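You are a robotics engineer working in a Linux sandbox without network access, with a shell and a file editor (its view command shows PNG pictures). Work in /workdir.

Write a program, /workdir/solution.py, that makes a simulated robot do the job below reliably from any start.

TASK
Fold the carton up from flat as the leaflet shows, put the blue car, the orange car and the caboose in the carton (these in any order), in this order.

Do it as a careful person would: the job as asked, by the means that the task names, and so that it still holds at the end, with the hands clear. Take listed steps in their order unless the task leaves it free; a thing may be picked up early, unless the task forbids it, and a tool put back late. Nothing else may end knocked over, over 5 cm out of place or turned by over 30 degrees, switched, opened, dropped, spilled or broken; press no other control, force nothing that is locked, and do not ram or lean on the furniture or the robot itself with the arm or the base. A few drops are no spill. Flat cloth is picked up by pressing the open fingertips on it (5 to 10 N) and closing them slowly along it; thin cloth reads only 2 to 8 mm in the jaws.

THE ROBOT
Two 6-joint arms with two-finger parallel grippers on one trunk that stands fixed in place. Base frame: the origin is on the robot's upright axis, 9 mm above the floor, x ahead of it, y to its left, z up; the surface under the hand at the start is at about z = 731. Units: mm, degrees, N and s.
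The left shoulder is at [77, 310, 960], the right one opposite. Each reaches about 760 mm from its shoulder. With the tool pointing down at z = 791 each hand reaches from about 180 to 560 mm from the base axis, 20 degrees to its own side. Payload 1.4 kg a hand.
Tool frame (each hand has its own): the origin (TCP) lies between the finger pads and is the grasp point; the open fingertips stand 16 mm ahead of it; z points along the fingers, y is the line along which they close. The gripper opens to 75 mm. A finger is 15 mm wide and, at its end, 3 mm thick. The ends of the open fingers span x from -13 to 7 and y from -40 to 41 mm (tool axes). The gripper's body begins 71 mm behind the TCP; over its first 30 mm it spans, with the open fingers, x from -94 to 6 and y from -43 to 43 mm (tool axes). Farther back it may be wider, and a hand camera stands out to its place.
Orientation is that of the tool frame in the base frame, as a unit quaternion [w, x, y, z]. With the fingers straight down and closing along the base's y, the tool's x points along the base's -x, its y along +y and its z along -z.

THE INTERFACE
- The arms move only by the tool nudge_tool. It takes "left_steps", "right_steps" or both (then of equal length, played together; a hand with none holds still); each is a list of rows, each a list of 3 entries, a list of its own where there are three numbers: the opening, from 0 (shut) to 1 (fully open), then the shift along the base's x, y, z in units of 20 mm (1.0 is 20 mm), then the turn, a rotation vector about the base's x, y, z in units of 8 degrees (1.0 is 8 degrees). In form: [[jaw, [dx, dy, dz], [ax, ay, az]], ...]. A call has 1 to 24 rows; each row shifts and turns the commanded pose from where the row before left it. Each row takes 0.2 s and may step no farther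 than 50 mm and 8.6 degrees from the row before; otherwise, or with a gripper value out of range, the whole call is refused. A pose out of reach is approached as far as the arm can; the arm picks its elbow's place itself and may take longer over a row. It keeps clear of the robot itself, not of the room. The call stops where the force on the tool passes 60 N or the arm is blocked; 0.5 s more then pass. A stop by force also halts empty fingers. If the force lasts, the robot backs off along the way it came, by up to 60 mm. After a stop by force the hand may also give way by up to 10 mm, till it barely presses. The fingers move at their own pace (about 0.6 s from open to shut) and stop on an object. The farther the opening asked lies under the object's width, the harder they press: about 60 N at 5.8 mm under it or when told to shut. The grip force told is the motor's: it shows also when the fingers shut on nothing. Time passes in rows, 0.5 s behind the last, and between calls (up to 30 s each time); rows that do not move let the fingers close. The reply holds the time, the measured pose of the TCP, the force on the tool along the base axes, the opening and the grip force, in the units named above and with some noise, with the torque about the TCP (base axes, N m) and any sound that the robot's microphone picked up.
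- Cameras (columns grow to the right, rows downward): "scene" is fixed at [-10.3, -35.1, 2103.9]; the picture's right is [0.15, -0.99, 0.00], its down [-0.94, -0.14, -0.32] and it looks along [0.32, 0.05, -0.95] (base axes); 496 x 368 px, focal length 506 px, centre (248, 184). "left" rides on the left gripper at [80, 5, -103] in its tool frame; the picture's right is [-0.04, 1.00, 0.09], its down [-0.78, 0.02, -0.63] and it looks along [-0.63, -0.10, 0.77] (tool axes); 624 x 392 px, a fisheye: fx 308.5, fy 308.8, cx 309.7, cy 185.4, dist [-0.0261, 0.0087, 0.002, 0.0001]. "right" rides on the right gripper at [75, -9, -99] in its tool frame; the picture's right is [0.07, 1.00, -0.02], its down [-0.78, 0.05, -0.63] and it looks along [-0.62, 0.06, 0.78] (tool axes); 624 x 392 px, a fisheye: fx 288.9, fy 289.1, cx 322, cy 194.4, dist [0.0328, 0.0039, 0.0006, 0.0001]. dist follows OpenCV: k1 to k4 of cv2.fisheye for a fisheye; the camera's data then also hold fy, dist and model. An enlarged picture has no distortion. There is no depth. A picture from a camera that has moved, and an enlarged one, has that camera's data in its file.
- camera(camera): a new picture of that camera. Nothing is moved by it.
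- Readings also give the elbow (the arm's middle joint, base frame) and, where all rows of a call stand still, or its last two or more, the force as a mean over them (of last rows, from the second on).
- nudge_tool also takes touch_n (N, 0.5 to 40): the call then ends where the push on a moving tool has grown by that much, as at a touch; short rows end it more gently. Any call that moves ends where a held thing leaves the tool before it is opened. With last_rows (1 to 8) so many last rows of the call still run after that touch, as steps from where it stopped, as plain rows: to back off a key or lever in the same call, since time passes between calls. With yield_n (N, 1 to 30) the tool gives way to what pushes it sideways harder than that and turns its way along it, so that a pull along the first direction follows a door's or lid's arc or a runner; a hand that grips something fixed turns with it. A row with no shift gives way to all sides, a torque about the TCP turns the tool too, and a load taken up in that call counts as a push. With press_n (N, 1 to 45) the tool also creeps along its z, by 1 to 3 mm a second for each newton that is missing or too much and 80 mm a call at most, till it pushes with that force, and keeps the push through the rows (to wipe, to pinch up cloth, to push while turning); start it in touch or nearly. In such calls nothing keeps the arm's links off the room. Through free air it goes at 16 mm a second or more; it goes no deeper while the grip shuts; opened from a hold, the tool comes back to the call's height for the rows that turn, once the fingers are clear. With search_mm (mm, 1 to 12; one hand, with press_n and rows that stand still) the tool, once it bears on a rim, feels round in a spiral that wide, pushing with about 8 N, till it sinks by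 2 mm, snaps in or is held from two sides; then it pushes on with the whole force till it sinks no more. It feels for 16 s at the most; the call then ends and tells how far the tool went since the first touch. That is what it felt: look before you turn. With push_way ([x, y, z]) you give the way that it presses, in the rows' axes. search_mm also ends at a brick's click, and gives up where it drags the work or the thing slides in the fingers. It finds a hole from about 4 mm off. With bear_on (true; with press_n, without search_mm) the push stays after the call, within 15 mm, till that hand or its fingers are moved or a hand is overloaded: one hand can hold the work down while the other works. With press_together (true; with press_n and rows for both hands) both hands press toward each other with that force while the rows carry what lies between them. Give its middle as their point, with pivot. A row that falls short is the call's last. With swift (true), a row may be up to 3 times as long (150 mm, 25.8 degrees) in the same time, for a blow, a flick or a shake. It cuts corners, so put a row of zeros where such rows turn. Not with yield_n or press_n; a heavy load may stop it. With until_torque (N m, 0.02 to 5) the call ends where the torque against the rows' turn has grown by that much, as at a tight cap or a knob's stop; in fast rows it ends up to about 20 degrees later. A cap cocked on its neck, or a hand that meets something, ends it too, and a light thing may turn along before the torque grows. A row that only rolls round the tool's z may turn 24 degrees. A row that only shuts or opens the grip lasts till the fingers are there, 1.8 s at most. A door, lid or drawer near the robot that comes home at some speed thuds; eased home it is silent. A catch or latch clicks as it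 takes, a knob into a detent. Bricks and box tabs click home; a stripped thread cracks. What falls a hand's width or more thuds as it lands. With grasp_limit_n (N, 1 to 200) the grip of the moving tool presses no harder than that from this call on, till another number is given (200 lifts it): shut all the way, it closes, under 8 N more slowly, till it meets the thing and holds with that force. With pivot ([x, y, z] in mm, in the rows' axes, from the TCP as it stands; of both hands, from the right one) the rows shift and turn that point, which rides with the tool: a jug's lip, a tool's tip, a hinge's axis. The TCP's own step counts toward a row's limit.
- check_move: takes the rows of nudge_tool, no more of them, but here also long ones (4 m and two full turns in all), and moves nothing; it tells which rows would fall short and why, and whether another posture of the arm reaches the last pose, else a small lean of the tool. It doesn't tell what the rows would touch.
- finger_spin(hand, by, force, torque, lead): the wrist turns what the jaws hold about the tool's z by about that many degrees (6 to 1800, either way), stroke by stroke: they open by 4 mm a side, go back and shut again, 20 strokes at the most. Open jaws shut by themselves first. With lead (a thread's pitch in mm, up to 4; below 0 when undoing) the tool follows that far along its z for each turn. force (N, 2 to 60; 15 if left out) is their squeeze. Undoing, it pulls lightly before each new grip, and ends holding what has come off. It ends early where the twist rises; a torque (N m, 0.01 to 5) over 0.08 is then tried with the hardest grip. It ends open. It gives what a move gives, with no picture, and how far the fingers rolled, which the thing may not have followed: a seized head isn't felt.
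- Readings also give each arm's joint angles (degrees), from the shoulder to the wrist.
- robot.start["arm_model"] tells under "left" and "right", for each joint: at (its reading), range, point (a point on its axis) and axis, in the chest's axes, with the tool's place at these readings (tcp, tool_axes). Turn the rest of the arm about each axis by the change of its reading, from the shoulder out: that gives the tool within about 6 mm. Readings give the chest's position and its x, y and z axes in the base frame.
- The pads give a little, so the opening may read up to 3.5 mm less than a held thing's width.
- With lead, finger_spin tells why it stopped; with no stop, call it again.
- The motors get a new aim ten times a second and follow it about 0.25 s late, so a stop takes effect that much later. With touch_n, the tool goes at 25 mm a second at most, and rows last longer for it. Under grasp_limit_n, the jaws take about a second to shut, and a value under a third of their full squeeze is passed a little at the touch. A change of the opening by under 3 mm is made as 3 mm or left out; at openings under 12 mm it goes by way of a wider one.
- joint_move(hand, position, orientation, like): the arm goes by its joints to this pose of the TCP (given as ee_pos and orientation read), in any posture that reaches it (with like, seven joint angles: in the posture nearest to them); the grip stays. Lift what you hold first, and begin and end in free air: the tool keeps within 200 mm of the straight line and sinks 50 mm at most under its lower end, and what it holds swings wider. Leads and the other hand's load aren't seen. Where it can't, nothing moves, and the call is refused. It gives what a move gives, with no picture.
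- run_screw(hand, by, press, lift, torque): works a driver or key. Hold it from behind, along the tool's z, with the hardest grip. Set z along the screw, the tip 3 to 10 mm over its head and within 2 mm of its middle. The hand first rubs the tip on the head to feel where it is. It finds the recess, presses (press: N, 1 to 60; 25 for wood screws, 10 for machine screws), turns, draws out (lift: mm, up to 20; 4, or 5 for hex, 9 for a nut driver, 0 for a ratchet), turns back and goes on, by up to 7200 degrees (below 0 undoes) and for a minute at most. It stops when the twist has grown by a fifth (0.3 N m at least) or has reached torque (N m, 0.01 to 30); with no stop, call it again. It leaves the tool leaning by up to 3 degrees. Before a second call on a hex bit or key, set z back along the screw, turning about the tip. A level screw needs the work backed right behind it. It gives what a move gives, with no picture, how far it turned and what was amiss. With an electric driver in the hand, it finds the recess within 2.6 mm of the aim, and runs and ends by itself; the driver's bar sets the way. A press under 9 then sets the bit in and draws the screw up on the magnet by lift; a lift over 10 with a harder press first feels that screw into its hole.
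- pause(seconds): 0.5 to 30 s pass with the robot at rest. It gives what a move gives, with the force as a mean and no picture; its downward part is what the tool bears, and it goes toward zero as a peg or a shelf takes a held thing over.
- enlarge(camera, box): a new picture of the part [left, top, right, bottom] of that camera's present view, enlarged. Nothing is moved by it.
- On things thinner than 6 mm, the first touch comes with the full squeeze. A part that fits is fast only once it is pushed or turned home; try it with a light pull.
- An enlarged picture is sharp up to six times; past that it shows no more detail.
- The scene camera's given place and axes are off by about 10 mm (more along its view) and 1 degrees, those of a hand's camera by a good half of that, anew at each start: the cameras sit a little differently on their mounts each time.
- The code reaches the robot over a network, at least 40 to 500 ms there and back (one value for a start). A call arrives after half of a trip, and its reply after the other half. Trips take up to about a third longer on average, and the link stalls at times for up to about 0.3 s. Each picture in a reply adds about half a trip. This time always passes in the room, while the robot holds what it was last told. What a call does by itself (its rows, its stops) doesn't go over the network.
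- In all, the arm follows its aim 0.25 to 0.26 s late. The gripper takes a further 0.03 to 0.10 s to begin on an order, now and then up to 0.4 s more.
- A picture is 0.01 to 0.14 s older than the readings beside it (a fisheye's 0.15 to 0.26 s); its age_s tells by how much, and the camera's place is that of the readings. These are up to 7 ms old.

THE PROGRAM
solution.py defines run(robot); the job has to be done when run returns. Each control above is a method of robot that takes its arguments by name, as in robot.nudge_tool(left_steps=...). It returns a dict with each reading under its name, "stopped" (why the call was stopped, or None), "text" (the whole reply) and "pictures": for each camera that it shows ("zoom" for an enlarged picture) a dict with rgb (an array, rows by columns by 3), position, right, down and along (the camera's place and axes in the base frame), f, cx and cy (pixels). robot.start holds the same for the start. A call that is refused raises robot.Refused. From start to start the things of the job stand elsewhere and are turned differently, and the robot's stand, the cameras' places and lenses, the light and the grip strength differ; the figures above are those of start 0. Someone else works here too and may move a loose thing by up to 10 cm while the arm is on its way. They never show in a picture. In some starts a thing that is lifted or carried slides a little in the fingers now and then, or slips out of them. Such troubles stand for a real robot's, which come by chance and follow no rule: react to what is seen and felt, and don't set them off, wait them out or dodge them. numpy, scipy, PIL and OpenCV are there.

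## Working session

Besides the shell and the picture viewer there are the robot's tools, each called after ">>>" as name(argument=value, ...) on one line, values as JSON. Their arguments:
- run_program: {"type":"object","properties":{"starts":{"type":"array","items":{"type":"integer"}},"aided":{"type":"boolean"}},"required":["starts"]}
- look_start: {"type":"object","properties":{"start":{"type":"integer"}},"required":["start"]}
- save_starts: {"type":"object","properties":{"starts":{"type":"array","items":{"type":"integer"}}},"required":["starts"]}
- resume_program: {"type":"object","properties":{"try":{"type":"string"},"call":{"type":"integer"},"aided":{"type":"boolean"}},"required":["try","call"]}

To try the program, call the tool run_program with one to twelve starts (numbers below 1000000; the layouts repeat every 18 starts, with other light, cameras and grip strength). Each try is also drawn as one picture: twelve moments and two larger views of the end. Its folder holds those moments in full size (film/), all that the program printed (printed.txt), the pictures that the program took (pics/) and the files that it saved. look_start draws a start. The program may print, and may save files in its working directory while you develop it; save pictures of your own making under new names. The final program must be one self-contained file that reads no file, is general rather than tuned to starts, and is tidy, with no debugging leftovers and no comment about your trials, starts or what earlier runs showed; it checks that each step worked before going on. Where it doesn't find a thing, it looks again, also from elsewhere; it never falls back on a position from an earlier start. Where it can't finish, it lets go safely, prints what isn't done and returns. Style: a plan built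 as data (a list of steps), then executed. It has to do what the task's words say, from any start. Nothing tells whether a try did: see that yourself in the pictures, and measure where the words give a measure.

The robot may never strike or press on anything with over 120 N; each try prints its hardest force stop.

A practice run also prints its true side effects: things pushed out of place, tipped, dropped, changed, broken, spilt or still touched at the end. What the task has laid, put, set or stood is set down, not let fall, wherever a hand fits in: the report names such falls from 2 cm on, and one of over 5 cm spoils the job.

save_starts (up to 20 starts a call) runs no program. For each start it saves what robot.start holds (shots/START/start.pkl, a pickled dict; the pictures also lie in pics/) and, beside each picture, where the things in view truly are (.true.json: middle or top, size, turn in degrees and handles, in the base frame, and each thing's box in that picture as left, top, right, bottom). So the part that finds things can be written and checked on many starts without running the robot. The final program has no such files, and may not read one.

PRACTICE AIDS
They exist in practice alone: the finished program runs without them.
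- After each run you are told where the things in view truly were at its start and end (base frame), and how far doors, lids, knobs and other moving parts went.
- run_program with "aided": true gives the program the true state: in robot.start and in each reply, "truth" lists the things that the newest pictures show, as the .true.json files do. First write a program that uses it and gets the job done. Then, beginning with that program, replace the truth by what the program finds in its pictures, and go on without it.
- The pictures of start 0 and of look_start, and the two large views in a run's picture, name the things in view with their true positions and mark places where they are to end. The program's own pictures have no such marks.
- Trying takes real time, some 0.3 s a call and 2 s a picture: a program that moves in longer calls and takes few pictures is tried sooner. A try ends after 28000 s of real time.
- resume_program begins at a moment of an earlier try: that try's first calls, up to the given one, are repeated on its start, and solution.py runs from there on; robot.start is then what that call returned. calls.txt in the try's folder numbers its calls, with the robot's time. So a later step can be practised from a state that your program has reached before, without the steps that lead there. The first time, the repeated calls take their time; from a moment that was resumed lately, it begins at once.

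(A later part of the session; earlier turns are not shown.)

```bash
cd /workdir && sed -n 14,135p src/60_eyes.py | grep -n "def \|self.views" && tail -30 src/47_cars.py | head -5
```

```text
7:    def __init__(self, rig, space, mover):
12:        self.views = []
16:    def viewpoints(self, hand, targets, distances=(220, 340), aside=-np.inf):
34:    def go_to_first(self, options):
42:    def look_from(self, option):
47:    def find_board(self, views):
55:    def calibrate(self, sightings):
63:        def misses(values):
80:    def survey(self):
86:        def update():
91:            self.views = [sighting.view for sighting in every]
92:            self.find_board(self.views)
107:    def step_back(self):
122:    def inspect(self):

    def hot_spots(self):
        """The places on and around the board over which the pictures show most of the car's colour."""
        places = np.stack(np.meshgrid(np.arange(-230, 291, 5), np.arange(-560, 561, 5), [30]), -1)[:, :, 0]
        heat = sum(np.maximum(paints[0], 0)[view.cells(carry(self.board, places))] for view, paints in zip(self.views, self.paints))
```

```bash
cd /workdir && ls src dev tools && wc -l src/*.py && cat src/10_geometry.py src/20_arm.py
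```

```text
dev:
c10.py
c7.py
dbg.py
e1.py
e10.py
e11.py
e12.py
e2.py
e3.py
e4.py
e5.py
e6.py
e7.py
e8.py
e9.py
ff.py
kin.py
lib0.py
state.py
t1.py
t2.py
t3.py
t4.py

src:
10_geometry.py
20_arm.py
30_vision.py
40_carton.py
45_tracking.py
47_cars.py
50_space.py
60_eyes.py
70_folding.py

tools:
calfit.py
dry.py
env.py
lay.py
lay2.py
mkstate.py
mont.py
rect.py
stiff.py
truths.py
views.py
  110 src/10_geometry.py
  262 src/20_arm.py
  183 src/30_vision.py
  130 src/40_carton.py
  189 src/45_tracking.py
  112 src/47_cars.py
  164 src/50_space.py
  163 src/60_eyes.py
  477 src/70_folding.py
 1790 total
"""Folds a roll-end carton up from its flat blank and packs three model cars into it.

Units are mm, N and degrees (joint vectors: radians). A pose is a 4 x 4 matrix.
The carton's frame lies under the middle of its floor: x towards the back wall,
y towards the left side wall, z up from the mat.
"""
import re
from collections import namedtuple
from itertools import permutations, product

import cv2
import numpy as np
from scipy.optimize import least_squares
from scipy.spatial.distance import cdist
from scipy.spatial.transform import Rotation

X, Y, Z = np.eye(3)


class Trouble(Exception):
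    """A step can't go on as it was planned."""


class NoRoom(Trouble):
    """The hands can't get at the work where it lies."""


# ---------------------------------------------------------------- geometry

def vec(*values):
    return np.array(values, float)


def first_of(pair):
    return pair[0]


def sin(degrees):
    return np.sin(np.radians(degrees))


def cos(degrees):
    return np.cos(np.radians(degrees))


def norm(vectors):
    return np.linalg.norm(vectors, axis=-1)


def unit(vectors):
    return vectors / (norm(vectors)[..., None] + 1e-12)


def turn(axis, degrees=1.0):
    return Rotation.from_rotvec(np.radians(np.multiply(axis, degrees))).as_matrix()


def turn_vector(rotation):
    return np.degrees(Rotation.from_matrix(rotation).as_rotvec())


def pose_of(position, rotation=np.eye(3)):
    pose = np.zeros(np.shape(position)[:-1] + (4, 4))
    pose[..., :3, :3], pose[..., :3, 3], pose[..., 3, 3] = rotation, position, 1
    return pose


def level_pose(x, y, z, yaw):
    return pose_of(vec(x, y, z), turn(Z, yaw))


def yaw_of(pose):
    return np.degrees(np.arctan2(pose[1, 0], pose[0, 0]))


def carry(pose, points):
    """Points given in the pose's frame, in the frame outside it."""
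    return points @ pose[:3, :3].T + pose[:3, 3]


def within(pose, points):
    """Points given outside, in the pose's own frame."""
    return (points - pose[:3, 3]) @ pose[:3, :3]


def nudged(pose, change):
    """The pose shifted by change[:3] and turned on the spot by change[3:]."""
    return pose_of(pose[:3, 3] + change[:3], turn(change[3:]) @ pose[:3, :3])


def change_between(first, second):
    return np.r_[second[:3, 3] - first[:3, 3], turn_vector(second[:3, :3] @ first[:3, :3].T)]


def poses_between(first, last, count):
    change = change_between(first, last)
    return [nudged(first, change * share) for share in np.linspace(0, 1, count)]


def box_distance(points, low, high):
    """Signed distance of points from a box that lies along the axes."""
    beyond = np.maximum(np.subtract(low, points), points - high)
    return norm(np.maximum(beyond, 0)) + np.minimum(beyond.max(-1), 0)


def downward(yaw=0.0, ahead=0.0, left=0.0):
    """Fingers down and turned by yaw, then pointed so many degrees towards +x and +y."""
    return turn(vec(left, -ahead, 0)) @ turn(Z, yaw) @ np.diag([-1.0, 1.0, -1.0])


# ---------------------------------------------------------------- the arms

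SHOULDER = vec(60, 300, 960)
SHOULDER_OFFSET = 20.0
LINKS = vec(264.0, 252.24, 74.0)
ELBOW_CRANK = np.radians(13.76)
WRIST_TO_TCP = vec(44.0, 0, 166.3)
JOINT_LOW = np.radians([-140, -80, 26, -87, -85, -116])
JOINT_HIGH = np.radians([140, 115, 165, 87, 85, 116])
JOINT_STIFFNESS = vec(350, 350, 350, 17, 14, 11.5) * 1000
FULL_JAW = 75.0
TIP = vec(1.5, 0, 16)

# Balls (x, y, z, radius) that fill the hand, in the tool's frame; a finger's y counts from its pad.
FINGER_BALLS = np.array([
    (1.5, 0, 12, 5), (1, 0, 3, 6), (-9, 0, 1, 5), (0, 2, -10, 7), (-18, 1, -12, 6),
    (-3, 6, -26, 10), (-30, 3, -26, 8), (-6, 10, -46, 14), (-46, 6, -46, 14)], float)
FINGER_CORNERS = np.array([
    (7, 0, 16), (7, 3, 16), (-4, 0, 16), (-4, 3, 16), (7, 7, -6), (-26, 4, -6), (7, 23, -44), (-64, 0, -44),
    (7, 23, -71), (7, 0, -71), (-85, 0, -71)], float)
FINGER_RIDGES = vec(((7, 3, 16), (7, 10, -20)), ((-4, 3, 16), (-40, 4, -20)))
PALM_CORNERS = np.array(list(product((-94, 6), (-50, 0, 50), (-62, -90))), float)
HAND_BALLS = np.array([
    (-16, 22, -78, 24), (-16, -22, -78, 24), (-72, 22, -78, 24), (-72, -22, -78, 24),
    (-44, 0, -115, 32), (-44, 0, -165, 36), (87, 0, -116, 20), (55, 0, -112, 9), (22, 0, -108, 9)], float)


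def axis_turns(axis, angles):
    """Rotation matrices about the x, y or z axis (0, 1, 2) for an array of radians."""
    a, b = (axis + 1) % 3, (axis + 2) % 3
    result = np.zeros(np.shape(angles) + (3, 3))
    result[..., axis, axis] = 1
    result[..., a, a] = result[..., b, b] = np.cos(angles)
    result[..., b, a], result[..., a, b] = np.sin(angles), -np.sin(angles)
    return result


def forward(joints, side):
    """Tool poses, and a point and the axis of each joint, for joint vectors."""
    heading = axis_turns(2, joints[..., 0])
    outward, across = heading[..., 0], heading[..., 1]
    pitch = np.cumsum(joints[..., 1:4], -1) - (0, ELBOW_CRANK, 0)
    points = [SHOULDER * (1, side, 1) + 0 * outward]
    points.append(points[0] + SHOULDER_OFFSET * outward)
    for k, length in enumerate(LINKS):
        angle = pitch[..., k, None]
        points.append(points[-1] + length * (np.sin(angle) * outward + np.cos(angle) * Z))
    wrist = heading @ axis_turns(1, pitch[..., 2])
    tool = wrist @ axis_turns(0, joints[..., 4]) @ axis_turns(2, joints[..., 5])
    axes = [heading[..., 2], across, across, across, wrist[..., 0], tool[..., 2]]
    pose = pose_of(points[-1] + tool @ WRIST_TO_TCP, tool)
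    return pose, np.stack(points + points[-1:], -2), np.stack(axes, -2)


def inverse(poses, side):
    """Joint vectors for tool poses; beyond the reach the elbow comes out straight."""
    tool = poses[..., :3, :3]
    wrist = poses[..., :3, 3] - tool @ WRIST_TO_TCP - SHOULDER * (1, side, 1)
    heading = np.arctan2(wrist[..., 1], wrist[..., 0])
    local = axis_turns(2, -heading) @ tool
    pitch = np.arctan2(local[..., 0, 2], local[..., 2, 2]) % (2 * np.pi)
    swing = -np.arcsin(np.clip(local[..., 1, 2], -1, 1))
    roll = np.arctan2(local[..., 1, 0], local[..., 1, 1])
    out = norm(wrist[..., :2]) - SHOULDER_OFFSET - LINKS[2] * np.sin(pitch)
    up = wrist[..., 2] - LINKS[2] * np.cos(pitch)
    upper, fore = LINKS[:2]
    bend = np.arccos(np.clip((out**2 + up**2 - upper**2 - fore**2) / (2 * upper * fore), -1, 1))
    lift = np.arctan2(out, up) - np.arctan2(fore * np.sin(bend), upper + fore * np.cos(bend))
    elbow = bend + ELBOW_CRANK
    return np.stack([heading, lift, elbow, pitch - lift - elbow, swing, roll], -1)


def arm_balls(joints, jaws, side):
    """Centres (poses x balls x 3) and radii of balls that fill fingers, hand and forearm."""
    poses, points, axes = forward(joints, side)
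    balls = np.vstack([FINGER_BALLS, FINGER_BALLS * (1, -1, 1, 1), HAND_BALLS])
    slide = np.repeat([0.5, -0.5, 0], [len(FINGER_BALLS)] * 2 + [len(HAND_BALLS)])
    local = balls[:, :3] + np.multiply.outer(np.outer(jaws, slide), Y)
    hand = local @ poses[:, :3, :3].transpose(0, 2, 1) + poses[:, None, :3, 3]
    elbow, wrist = points[:, 2], points[:, 3]
    motor = 0.85 * points[:, 4] + 0.15 * wrist - 68 * axes[:, 4]
    arm = [motor] + [wrist + share * (elbow - wrist) for share in np.linspace(0, 1, 6)]
    return np.concatenate([hand, np.stack(arm, 1)], 1), np.r_[balls[:, 3], 40, 51, 36, 33, 33, 36, 58]


# A waypoint: the tool's true pose, its opening, and the force and torque that it is to exert there.
Way = namedtuple("Way", "pose jaw wrench", defaults=[np.zeros(6)])


def way(frame, point, rotation, jaw, at=TIP, force=(0, 0, 0)):
    """Puts the tool's point `at` on a point, pushing there with a force; all in the given frame."""
    bare = Way(frame @ pose_of(point - rotation @ at, rotation), jaw)
    return pushing(bare, at, frame[:3, :3] @ force)


def pushing(waypoint, at, force):
    lever = waypoint.pose[:3, :3] @ at
    return waypoint._replace(wrench=waypoint.wrench + np.r_[force, np.cross(lever, force)])


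def shifted(waypoint, shift):
    return Way(pose_of(waypoint.pose[:3, 3] + shift, waypoint.pose[:3, :3]), waypoint.jaw)


class Hand:
    """One arm: what it reads, what it was told, and how its readings differ from the truth."""

    JOINTS, MOUNT, BASE, SAG = slice(0, 6), slice(6, 12), slice(12, 18), 18
    USUAL_ERRORS = np.r_[np.zeros(18), 2.0]
    ERROR_SPREAD = vec(1, 1.2, 2, 2.5, 2.5, 3.5, 6, 6, 6, 0.7, 0.7, 0.7, 7, 7, 7, 0.7, 1, 0.5, 1.5)

    def __init__(self, name, side, reply):
        self.name, self.side = name, side
        self.errors = self.USUAL_ERRORS.copy()
        self.load = None
        self.wariness = 0.0
        self.read(reply)
        self.command, self.jaw = self.reading, min(self.width, FULL_JAW)
        self.goal = self.here

    def read(self, reply):
        w, x, y, z = reply[self.name + "_orientation"]
        self.reading = pose_of(vec(*reply[self.name + "_ee_pos"]), Rotation.from_quat([x, y, z, w]).as_matrix())
        self.joints = inverse(self.reading, self.side)
        self.width = reply[self.name + "_gripper_width"]
        self.squeeze = reply[self.name + "_finger_force"]
        self.force = vec(*reply[self.name + "_wrist_force"])

    def joint_errors(self, joints, errors):
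        result = np.zeros_like(joints) + errors[self.JOINTS]
        pitch = np.cumsum(joints[..., 1:4], -1)[..., 1:] - (ELBOW_CRANK, 0)
        result[..., 2] += errors[self.SAG] * (np.sin(pitch) @ LINKS[1:] - 240) / 300
        return np.radians(result)

    def true_pose(self, joints, errors=None):
        errors = self.errors if errors is None else errors
        return nudged(forward(joints + self.joint_errors(joints, errors), self.side)[0], errors[self.BASE])

    def camera_pose(self, view, errors=None):
        errors = self.errors if errors is None else errors
        return self.true_pose(view.joints, errors) @ nudged(view.mount, errors[self.MOUNT])

    @property
    def pose(self):
        return self.true_pose(self.joints)

    @property
    def here(self):
        return Way(self.pose, self.jaw)

    def balls(self):
        """Balls that fill the whole arm as it stands."""
        joints = inverse(self.pose, self.side)
        centres, radii = arm_balls(joints[None], [self.width], self.side)
        upper_arm = np.linspace(*forward(joints, self.side)[1][1:3], 5)
        return np.vstack([centres[0], upper_arm]), np.r_[radii, [45] * 5]

    def solve(self, ways):
        """Joint readings at the waypoints, and the commands that make the soft joints push as asked."""
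        poses, base = np.array([w.pose for w in ways]), self.errors[self.BASE]
        joints = inverse(pose_of(poses[:, :3, 3] - base[:3], turn(-base[3:]) @ poses[:, :3, :3]), self.side)
        joints -= self.joint_errors(joints, self.errors)
        tools, points, axes = forward(joints, self.side)
        wrench = np.array([w.wrench for w in ways])[:, None]
        torque = np.cross(tools[:, None, :3, 3] - points, wrench[..., :3]) + wrench[..., 3:]
        return joints, joints + (torque * axes).sum(-1) / JOINT_STIFFNESS

    def postures(self, ways):
        """The joints at the waypoints as read, as commanded and as they truly stand."""
        return *self.solve(ways), inverse(np.array([w.pose for w in ways]), self.side)


class Rig:
    """The robot: turns waypoints into rows of nudge_tool and takes pictures."""

    ROWS_PER_CALL = 24

    def __init__(self, robot):
        self.robot = robot
        self.left, self.right = Hand("left", 1, robot.start), Hand("right", -1, robot.start)
        self.hands = [self.left, self.right]
        self.clicks = 0

    def other(self, hand):
        return self.right if hand is self.left else self.left

    def rows(self, paths, step, swing):
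        """Rows for hands that pass their waypoints together, the waypoint of each row, and the last commands."""
        poses = {hand: [hand.command, *forward(hand.solve(ways)[1], hand.side)[0]] for hand, ways in paths.items()}
        rows, aims = {hand: [] for hand in paths}, []
        for k in range(min(map(len, paths.values()))):
            changes = {hand: change_between(*poses[hand][k:k + 2]) for hand in paths}
            count = int(max(max(norm(c[:3]) / step, norm(c[3:]) / swing) for c in changes.values())) + 1
            aims += [k] * count
            for hand, change in changes.items():
                jaw = float(np.clip(paths[hand][k].jaw / FULL_JAW, 0, 1))
                rows[hand] += [[jaw, (change[:3] / count / 20).tolist(), (change[3:] / count / 8).tolist()]] * count
        return rows, aims, {hand: poses[hand][-1] for hand in paths}

    def allows(self, hand, ways):
        """Asks the robot whether the hand could pass the waypoints without meeting the robot itself."""
        rows = self.rows({hand: ways[::-1][::len(ways) // self.ROWS_PER_CALL + 1][::-1]}, np.inf, np.inf)[0][hand]
        return "fall short" not in self.robot.check_move(**{hand.name + "_steps": rows})["text"]

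    def play(self, paths, step=40.0, swing=8.0, **options):
        """Moves through the waypoints, at most step mm and swing degrees in a row."""
        rows, aims, ends = self.rows(paths, step, swing)
        for first in range(0, len(aims), self.ROWS_PER_CALL):
            batch = {hand: hand_rows[first:first + self.ROWS_PER_CALL] for hand, hand_rows in rows.items()}
            reply = self.robot.nudge_tool(**{hand.name + "_steps": batch[hand] for hand in batch}, **options)
            self.clicks += reply["text"].count("click")
            for hand in self.hands:
                hand.read(reply)
            for hand in batch:
                hand.jaw = batch[hand][-1][0] * FULL_JAW
            if reply["stopped"] or "out of reach" in reply["text"]:
                return self.pick_up_after(reply, paths, aims[first:], dict(options, step=step, swing=swing))
        for hand, end in ends.items():
            hand.command, hand.goal = end, paths[hand][-1]

    def pick_up_after(self, reply, paths, aims, options):
        """A stop lets both arms go slack. If it was only card slipping off a pad, the move goes on."""
        for hand in self.hands:
            hand.command = hand.reading
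        slipped = re.search(r"row (\d+).*left the tool", reply["text"])
        if not slipped or any(hand.load for hand in paths):
            for hand in self.hands:
                hand.goal = hand.here
                hand.wariness += 6 * (hand.name + " hand out of reach" in reply["text"])
            raise Trouble(reply["stopped"] or "a pose was out of reach")
        passed = aims[min(int(slipped[1]), len(aims) - 1)]
        count = min(map(len, paths.values()))
        self.play({hand: paths.get(hand, [hand.goal] * count)[passed:] for hand in self.hands}, **options)

    def move(self, hand, *ways, **options):
        self.play({hand: ways}, **options)

    def settle(self, hand, goal, tolerance=1.5):
        """In free air: takes out what the soft joints have left of the way to the goal."""
        for _ in range(3):
            hand.command = hand.reading
            if norm(change_between(hand.pose, goal.pose) * (1, 1, 0.5, 1, 1, 0.5)) < tolerance:
                break
            self.move(hand, goal, goal, step=10)

    def hand_view(self, hand):
        view = View(self.robot.camera(camera=hand.name)["pictures"][hand.name])
        view.hand, view.joints, view.mount = hand, hand.joints, np.linalg.inv(hand.reading) @ view.told
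        view.pose = hand.camera_pose(view)
        for sign in (1, -1):
            view.hide(carry(hand.pose, (FINGER_CORNERS + hand.width / 2 * Y) * (1, sign, 1)), 12)
        view.hide(carry(hand.pose, PALM_CORNERS), 12)
        view.hide_balls(*self.other(hand).balls())
        return view

    def scene_view(self):
        view = View(self.robot.camera(camera="scene")["pictures"]["scene"])
        for hand in self.hands:
            view.hide_balls(*hand.balls())
        return view
```

```bash
cd /workdir && cat src/30_vision.py src/40_carton.py
```

```text
# ---------------------------------------------------------------- pictures

class View:
    """A picture and the lens that took it."""

    def __init__(self, picture):
        self.rgb = np.asarray(picture["rgb"], np.float32)
        axes = np.column_stack([picture["right"], picture["down"], picture["along"]])
        self.told = pose_of(vec(*picture["position"]), turn(turn_vector(axes)))
        self.pose = self.told
        self.focal = vec(picture["f"], picture.get("fy") or picture["f"])
        self.centre = vec(picture["cx"], picture["cy"])
        self.bulge = vec(*picture["dist"]) if picture.get("model") == "fisheye" else None
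        self.size = vec(*self.rgb.shape[1::-1])
        self.hidden = np.zeros(self.rgb.shape[:2], np.uint8)
        self.tint, self.white = np.zeros(3, np.float32), 5.2
        self.hand = self.joints = self.mount = None

    def project(self, points, pose=None):
        local = within(self.pose if pose is None else pose, points)
        if self.bulge is None:
            return self.centre + self.focal * local[..., :2] / np.maximum(local[..., 2:], 1)
        angle = np.arctan2(norm(local[..., :2]), local[..., 2])
        radius = angle * np.polyval(np.r_[self.bulge[::-1], 1], np.minimum(angle, 1.3)**2)
        return self.centre + self.focal * unit(local[..., :2]) * radius[..., None]

    def shows(self, pixels):
        inside = ((pixels > 3) & (pixels < self.size - 4)).all(-1)
        if self.bulge is not None:
            inside &= norm((pixels - self.centre) / self.focal) < 0.98
        return inside & (sample(self.hidden, pixels, cv2.INTER_NEAREST) == 0)

    def open(self):
        return self.shows(np.dstack(np.meshgrid(*map(np.arange, self.size))))

    def cells(self, points):
        """The rows and columns in which points appear; those outside come to lie on the hidden border."""
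        column, row = np.moveaxis(np.clip(self.project(points).round(), 0, self.size - 1).astype(int), -1, 0)
        return row, column

    def hide(self, points, margin):
        """Marks the outline of a convex body as not showing what lies behind it."""
        hull = cv2.convexHull(np.clip(self.project(points), -3000, 3000).astype(np.int32))
        cv2.fillConvexPoly(self.hidden, hull, 1)
        cv2.polylines(self.hidden, [hull], True, 1, 2 * margin + 1)

    def hide_balls(self, centres, radii):
        local = within(self.pose, centres)
        ahead = local[:, 2] > 0.3 * norm(local)
        for centre, radius in zip(centres[ahead], radii[ahead]):
            self.hide(centre + 0.9 * radius * vec(*product((-1, 1), repeat=3)), 2)

    def take_white(self, points):
        """Takes the picture's colour cast and brightness from points that lie on plain card."""
        pixels = self.project(points)
        colours = np.log(sample(self.rgb, pixels)[self.shows(pixels)] + 6)
        if len(colours) > 10:
            palest = colours[colours.min(1) >= np.median(colours.min(1))]
            self.tint = np.median(palest - palest.mean(1, keepdims=True), 0)
            self.white = np.median(palest)

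    def paleness(self):
        """High on well-lit card; low on the mat, the table, the cars and the robot's hands."""
        return np.log(self.rgb.min(2) + 20)

    def whiteness(self):
        """Like paleness, but also for card in the shade; it needs the colour cast."""
        colours = np.log(blurred(self.rgb, 0.6) + 12) - self.tint
        return colours.min(2) - 1.5 * np.ptp(colours, axis=2)


def blurred(image, sigma):
    return cv2.GaussianBlur(image, (0, 0), sigma)


def sample(image, pixels, method=cv2.INTER_LINEAR):
    grid = pixels.reshape(-1, pixels.shape[-2], 2).astype(np.float32)
    values = cv2.remap(image, grid, None, method, borderMode=cv2.BORDER_REPLICATE)
    return values.reshape(pixels.shape[:-1] + image.shape[2:])


def edge_frames(view, points, tangents, pose=None):
    """Pixels of edge points, with the edge's direction and its right-hand normal there."""
    pixels = view.project(points, pose)
    along = unit(view.project(points + tangents, pose) - pixels)
    return pixels, along, along[..., ::-1] * (-1, 1)


def snap_to_edges(view, image, points, tangents, pose, reach):
    """Where pale turns to dark within reach pixels of each outline point."""
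    blur = np.clip(reach / 7, 0.7, 2)
    pixels, along, normals = edge_frames(view, points, tangents, pose)
    steps = np.arange(-reach - 1, reach + 1.01, 0.25)
    lines = pixels[:, None] + steps[:, None] * normals[:, None]
    pale = blurred(image, blur)
    profile = np.mean([sample(pale, lines + k * along[:, None], cv2.INTER_CUBIC) for k in (-1.5, 0, 1.5)], 0)
    drop = profile[:, :-8] - profile[:, 8:]
    best = drop.argmax(1)
    found = pixels + steps[best + 4, None] * normals
    good = (drop.max(1) > 0.1 / blur) & (best > 0) & (best < drop.shape[1] - 1)
    return found, normals, good & view.shows(pixels) & view.shows(found)


def robust_fit(misses, values, spread, tolerance):
    """Values, each within about its spread of zero, that make most of the misses (in pixels) small."""
    first = misses(values)
    slopes = np.column_stack([misses(values + 0.01 * axis) - first for axis in np.eye(len(values))]) / 0.01
    step = np.zeros(len(values))
    for _ in range(6):
        weighted = slopes.T * 0.5 / (1 + ((first + slopes @ step) / tolerance)**2)
        step = -np.linalg.solve(weighted @ slopes + np.diag(spread**-2.0), weighted @ first + values / spread**2)
    return values + step


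def fit_camera(view, points, tangents, pose, reaches):
    """The camera's pose that lays an outline on the picture's edges, its covariance and the share that fits."""
    change = np.zeros(6)
    for reach in reaches:
        found, normals, good = snap_to_edges(view, view.paleness(), points, tangents, nudged(pose, change), reach)

        def misses(trial):
            off = (view.project(points[good], nudged(pose, trial)) - found[good]) * normals[good]
            return np.r_[off.sum(1), trial / (50, 50, 50, 15, 15, 15)]

        fit = least_squares(misses, change, loss="cauchy", f_scale=max(0.4, reach / 5))
        change = fit.x
    pose = nudged(pose, change)
    share = (np.abs(fit.fun[:-6]) < 1).sum() / max(view.shows(view.project(points, pose)).sum(), 100)
    return pose, np.linalg.inv(fit.jac.T @ fit.jac + 1e-6 * np.eye(6)), share


def find_fingertips(views, expected):
    """Pixels of the two open fingertips: the peaks of what stays dark in all pictures of a hand."""
    pale = np.max([view.rgb.min(2) / np.percentile(view.rgb.min(2), 92) for view in views], 0)
    tips, half, zoom = [], 32, 4
    for pixel in expected:
        steps = np.arange(-half, half, 1 / zoom)
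        patch = sample(blurred(pale, 0.6), pixel + np.dstack(np.meshgrid(steps, steps)))
        dark = patch < (np.percentile(patch, 0.5) + np.percentile(patch, 60)) / 2
        _, labels = cv2.connectedComponents(dark.astype(np.uint8))
        rooted = labels[-1][labels[-1] > 0]
        if not len(rooted):
            return None
        rows, columns = np.nonzero(labels == np.bincount(rooted).argmax())
        peak = rows < rows.min() + 2.5 * zoom
        if rows.min() == 0 or np.ptp(columns[peak]) > 14 * zoom:
            return None
        tips.append(pixel - half + vec(columns[peak].mean(), rows.min()) / zoom)
    return np.array(tips)


def greenness(view):
    """About 1 on the cutting mat and 0 elsewhere."""
    red, green, blue = np.moveaxis(np.log(blurred(view.rgb, 1) + 6) - view.tint, -1, 0)
    return np.clip((green - red - 0.08) / 0.14, 0, 1) * (green > blue - 0.08)


def match_outline(views, images, frame, outline, span, yaws, cell):
    """The level pose near a frame at which the images are high inside an outline and low around it."""
    edge = int((norm(outline).max() + 8 * cell) / cell)
    half = edge + int(span / cell)
    x, y = np.meshgrid(*[np.arange(-half, half + 1) * cell] * 2)
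    ground = carry(frame, np.dstack([x, y, 0 * x]))
    total = np.zeros(x.shape, np.float32)
    for view, image in zip(views, images):
        pixels = view.project(ground)
        seen = view.shows(pixels).astype(np.float32)
        flat = sample(image.astype(np.float32), pixels) * seen
        around = blurred(flat, 3) / (blurred(seen, 3) + 1e-3)
        total += np.tanh((flat - around) * 6) * seen
    found = []
    for yaw in yaws:
        shape = np.zeros((2 * edge + 1,) * 2, np.uint8)
        corners = outline @ turn(Z, yaw)[:2, :2].T / cell + edge
        cv2.fillPoly(shape, [np.round(corners * 16).astype(np.int32)], 255, cv2.LINE_AA, 4)
        shape = shape.astype(np.float32)
        shape -= blurred(shape, 3)
        _, score, _, place = cv2.minMaxLoc(cv2.matchTemplate(total, shape / np.abs(shape).sum(), cv2.TM_CCORR))
        found.append((score, *((vec(*place) + edge - half) * cell), 0, yaw))
    score, *place = max(found)
    return frame @ level_pose(*place), score


# ---------------------------------------------------------------- the carton

CARD = 3.0
WALL_HINGE, WALL_EDGE = 81.5, 142.6
EAR_HINGE = 107.3
SIDE_HINGE, TOP_HINGE, INNER_HINGE, SIDE_EDGE = 110.8, 171.9, 178.5, 236.9
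WALL_HEIGHT = WALL_EDGE - WALL_HINGE
UPRIGHT = 87.0
BOARD_HALF = vec(155, 400)
BOARD_THICKNESS = 9.0

# A panel is named by its kind and by the signs of x and y where it lies on the blank.
Panel = namedtuple("Panel", "kind x y")
FLOOR = Panel("floor", 0, 0)
WALLS = [Panel("wall", x, 0) for x in (-1, 1)]
EARS = [Panel("ear", x, y) for y in (1, -1) for x in (-1, 1)]
OUTERS = [Panel("outer", 0, y) for y in (-1, 1)]
INNERS = [Panel("inner", 0, y) for y in (1, -1)]
PANELS = [FLOOR] + WALLS + EARS + OUTERS + INNERS + [Panel("top", 0, y) for y in (1, -1)]
OUTLINES = {
    "floor": [(81.5, -110.8), (81.5, 110.8), (-81.5, 110.8), (-81.5, -110.8)],
    "wall": [(81.5, -107.3), (142.6, -107.3), (142.6, 107.3), (81.5, 107.3)],
    "ear": [(140.3, 107.3), (136.9, 159), (125, 184.3), (89, 184.3), (85, 180), (85, 107.3)],
    "outer": [(83, 110.8), (83, 171.9), (-83, 171.9), (-83, 110.8)],
    "top": [(79.4, 171.9), (79.1, 178.5), (-79.1, 178.5), (-79.4, 171.9)],
    "inner": [(79.1, 178.5), (75.8, 236.9), (-75.8, 236.9), (-79.1, 178.5)],
}
CREASE, SLIT, CUT, SLOT = range(4)
# The edges of the panels on a quarter of the flat blank, with the card on their left.
EDGES = {
    "floor": [(SLOT, (28, 106.7), (58, 106.7)), (SLOT, (58, 101.9), (28, 101.9))],
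    "wall": [(CUT, (142.6, 0), (142.6, 105)), (CREASE, (140, 107.3), (84, 107.3)), (CREASE, (81.5, 107), (81.5, 0))],
    "ear": [(CUT, (140.1, 112), (137.1, 156)), (CUT, (135.5, 162), (126.4, 181)), (CUT, (122, 184.3), (91, 184.3)),
            (SLIT, (85, 178), (85, 112))],
    "outer": [(SLIT, (83, 114), (83, 170)), (CREASE, (83, 171.9), (0, 171.9)), (CREASE, (0, 110.8), (83, 110.8))],
    "top": [(CREASE, (0, 171.9), (79, 171.9)), (CREASE, (79, 178.5), (0, 178.5))],
    "inner": [(CUT, (79.1, 180), (75.9, 234)), (CUT, (74, 236.9), (61, 236.9)), (CUT, (55, 240), (31, 240)),
              (CUT, (24, 236.9), (0, 236.9))],
}


def along(start, end, spacing):
    count = max(1, round(norm(end - start) / spacing))
    return start + np.outer((np.arange(count) + 0.5) / count, end - start)


def rim_table():
    """Points along the edges of both faces of each panel (face 1 is the inside), as they lie on the flat blank."""
    rows = []
    for number, panel in enumerate(PANELS):
        mirrors = [[sign] if sign else [1, -1] for sign in (panel.x, panel.y, 0)]
        for (kind, *ends), x, y, face in product(EDGES[panel.kind], *mirrors):
            start, end = (vec(*corner, CARD * (face > 0)) * (x, y, 1) for corner in ends)
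            rows += [(number, kind, face, point, unit(end - start) * x * y * face) for point in along(start, end, 6)]
    return np.rec.array(rows, [("panel", int), ("kind", int), ("face", int), ("point", float, 3), ("tangent", float, 3)])


RIMS = rim_table()
BLANK_RIMS = RIMS[(RIMS.kind >= CUT) & (RIMS.face > 0)]


def blank_shape():
    quarter = vec((142.6, 107.3), (136.9, 159), (125, 184.3), (79, 184.3), (75.8, 236.9))
    half = np.vstack([quarter, quarter[::-1] * (-1, 1)])
    return np.vstack([half, -half])


def hinged(outward, distance, angle):
    """Folds what lies beyond a crease upwards."""
    pivot = outward * distance + CARD / 2 * Z
    rotation = axis_turns(int(outward[0] != 0), np.radians(angle) * (outward[1] - outward[0]))
    return pose_of(pivot - rotation @ pivot, rotation)


def panel_pose(panel, folds):
    """Takes a panel from its place on the flat blank to where the folds put it."""
    x, y = panel.x * X, panel.y * Y
    if panel.kind == "wall":
        return hinged(x, WALL_HINGE, folds[panel])
    if panel.kind == "ear":
        return panel_pose(Panel("wall", panel.x, 0), folds) @ hinged(y, EAR_HINGE, folds[panel])
    if panel.kind == "outer":
        return hinged(y, SIDE_HINGE, folds[panel])
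    if panel.kind == "top":
        return panel_pose(Panel("outer", 0, panel.y), folds) @ hinged(y, TOP_HINGE, folds[Panel("inner", 0, panel.y)] / 2)
    if panel.kind == "inner":
        return panel_pose(Panel("top", 0, panel.y), folds) @ hinged(y, INNER_HINGE, folds[panel] / 2)
    return np.eye(4)


def flat_corners(panel, height=CARD / 2):
    return np.array([(x * (panel.x or 1), y * (panel.y or 1), height) for x, y in OUTLINES[panel.kind]])


def rim_points(panels, folds):
    """Points along the rims of panels, in the carton's frame."""
    rims = []
    for panel in panels:
        corners = carry(panel_pose(panel, folds), flat_corners(panel))
        rims += [along(start, end, 9) for start, end in zip(corners, corners[1:])]
    return np.vstack(rims)


def with_ears(wall):
    return [wall] + [ear for ear in EARS if ear.x == wall.x]


def side_flap(panel):
    return [Panel("outer", 0, panel.y), Panel("inner", 0, panel.y)]


def whole_side(panel):
    return side_flap(panel) + [ear for ear in EARS if ear.y == panel.y]


def facing(panel):
    """The carton's frame turned so that x leads from this wall towards the middle."""
    return level_pose(0, 0, 0, np.degrees(np.arctan2(-panel.y, -panel.x)))


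def sprung_back(angle):
    """Where a crease comes to rest after it was bent this far."""
    return max(0.0, 0.53 * angle - 2.5)


def crease_torque(angle, rest, length):
    """N mm that bend a crease of this length from its rest to the angle."""
    return 0.021 * length * (angle - max(rest, sprung_back(angle)))
```

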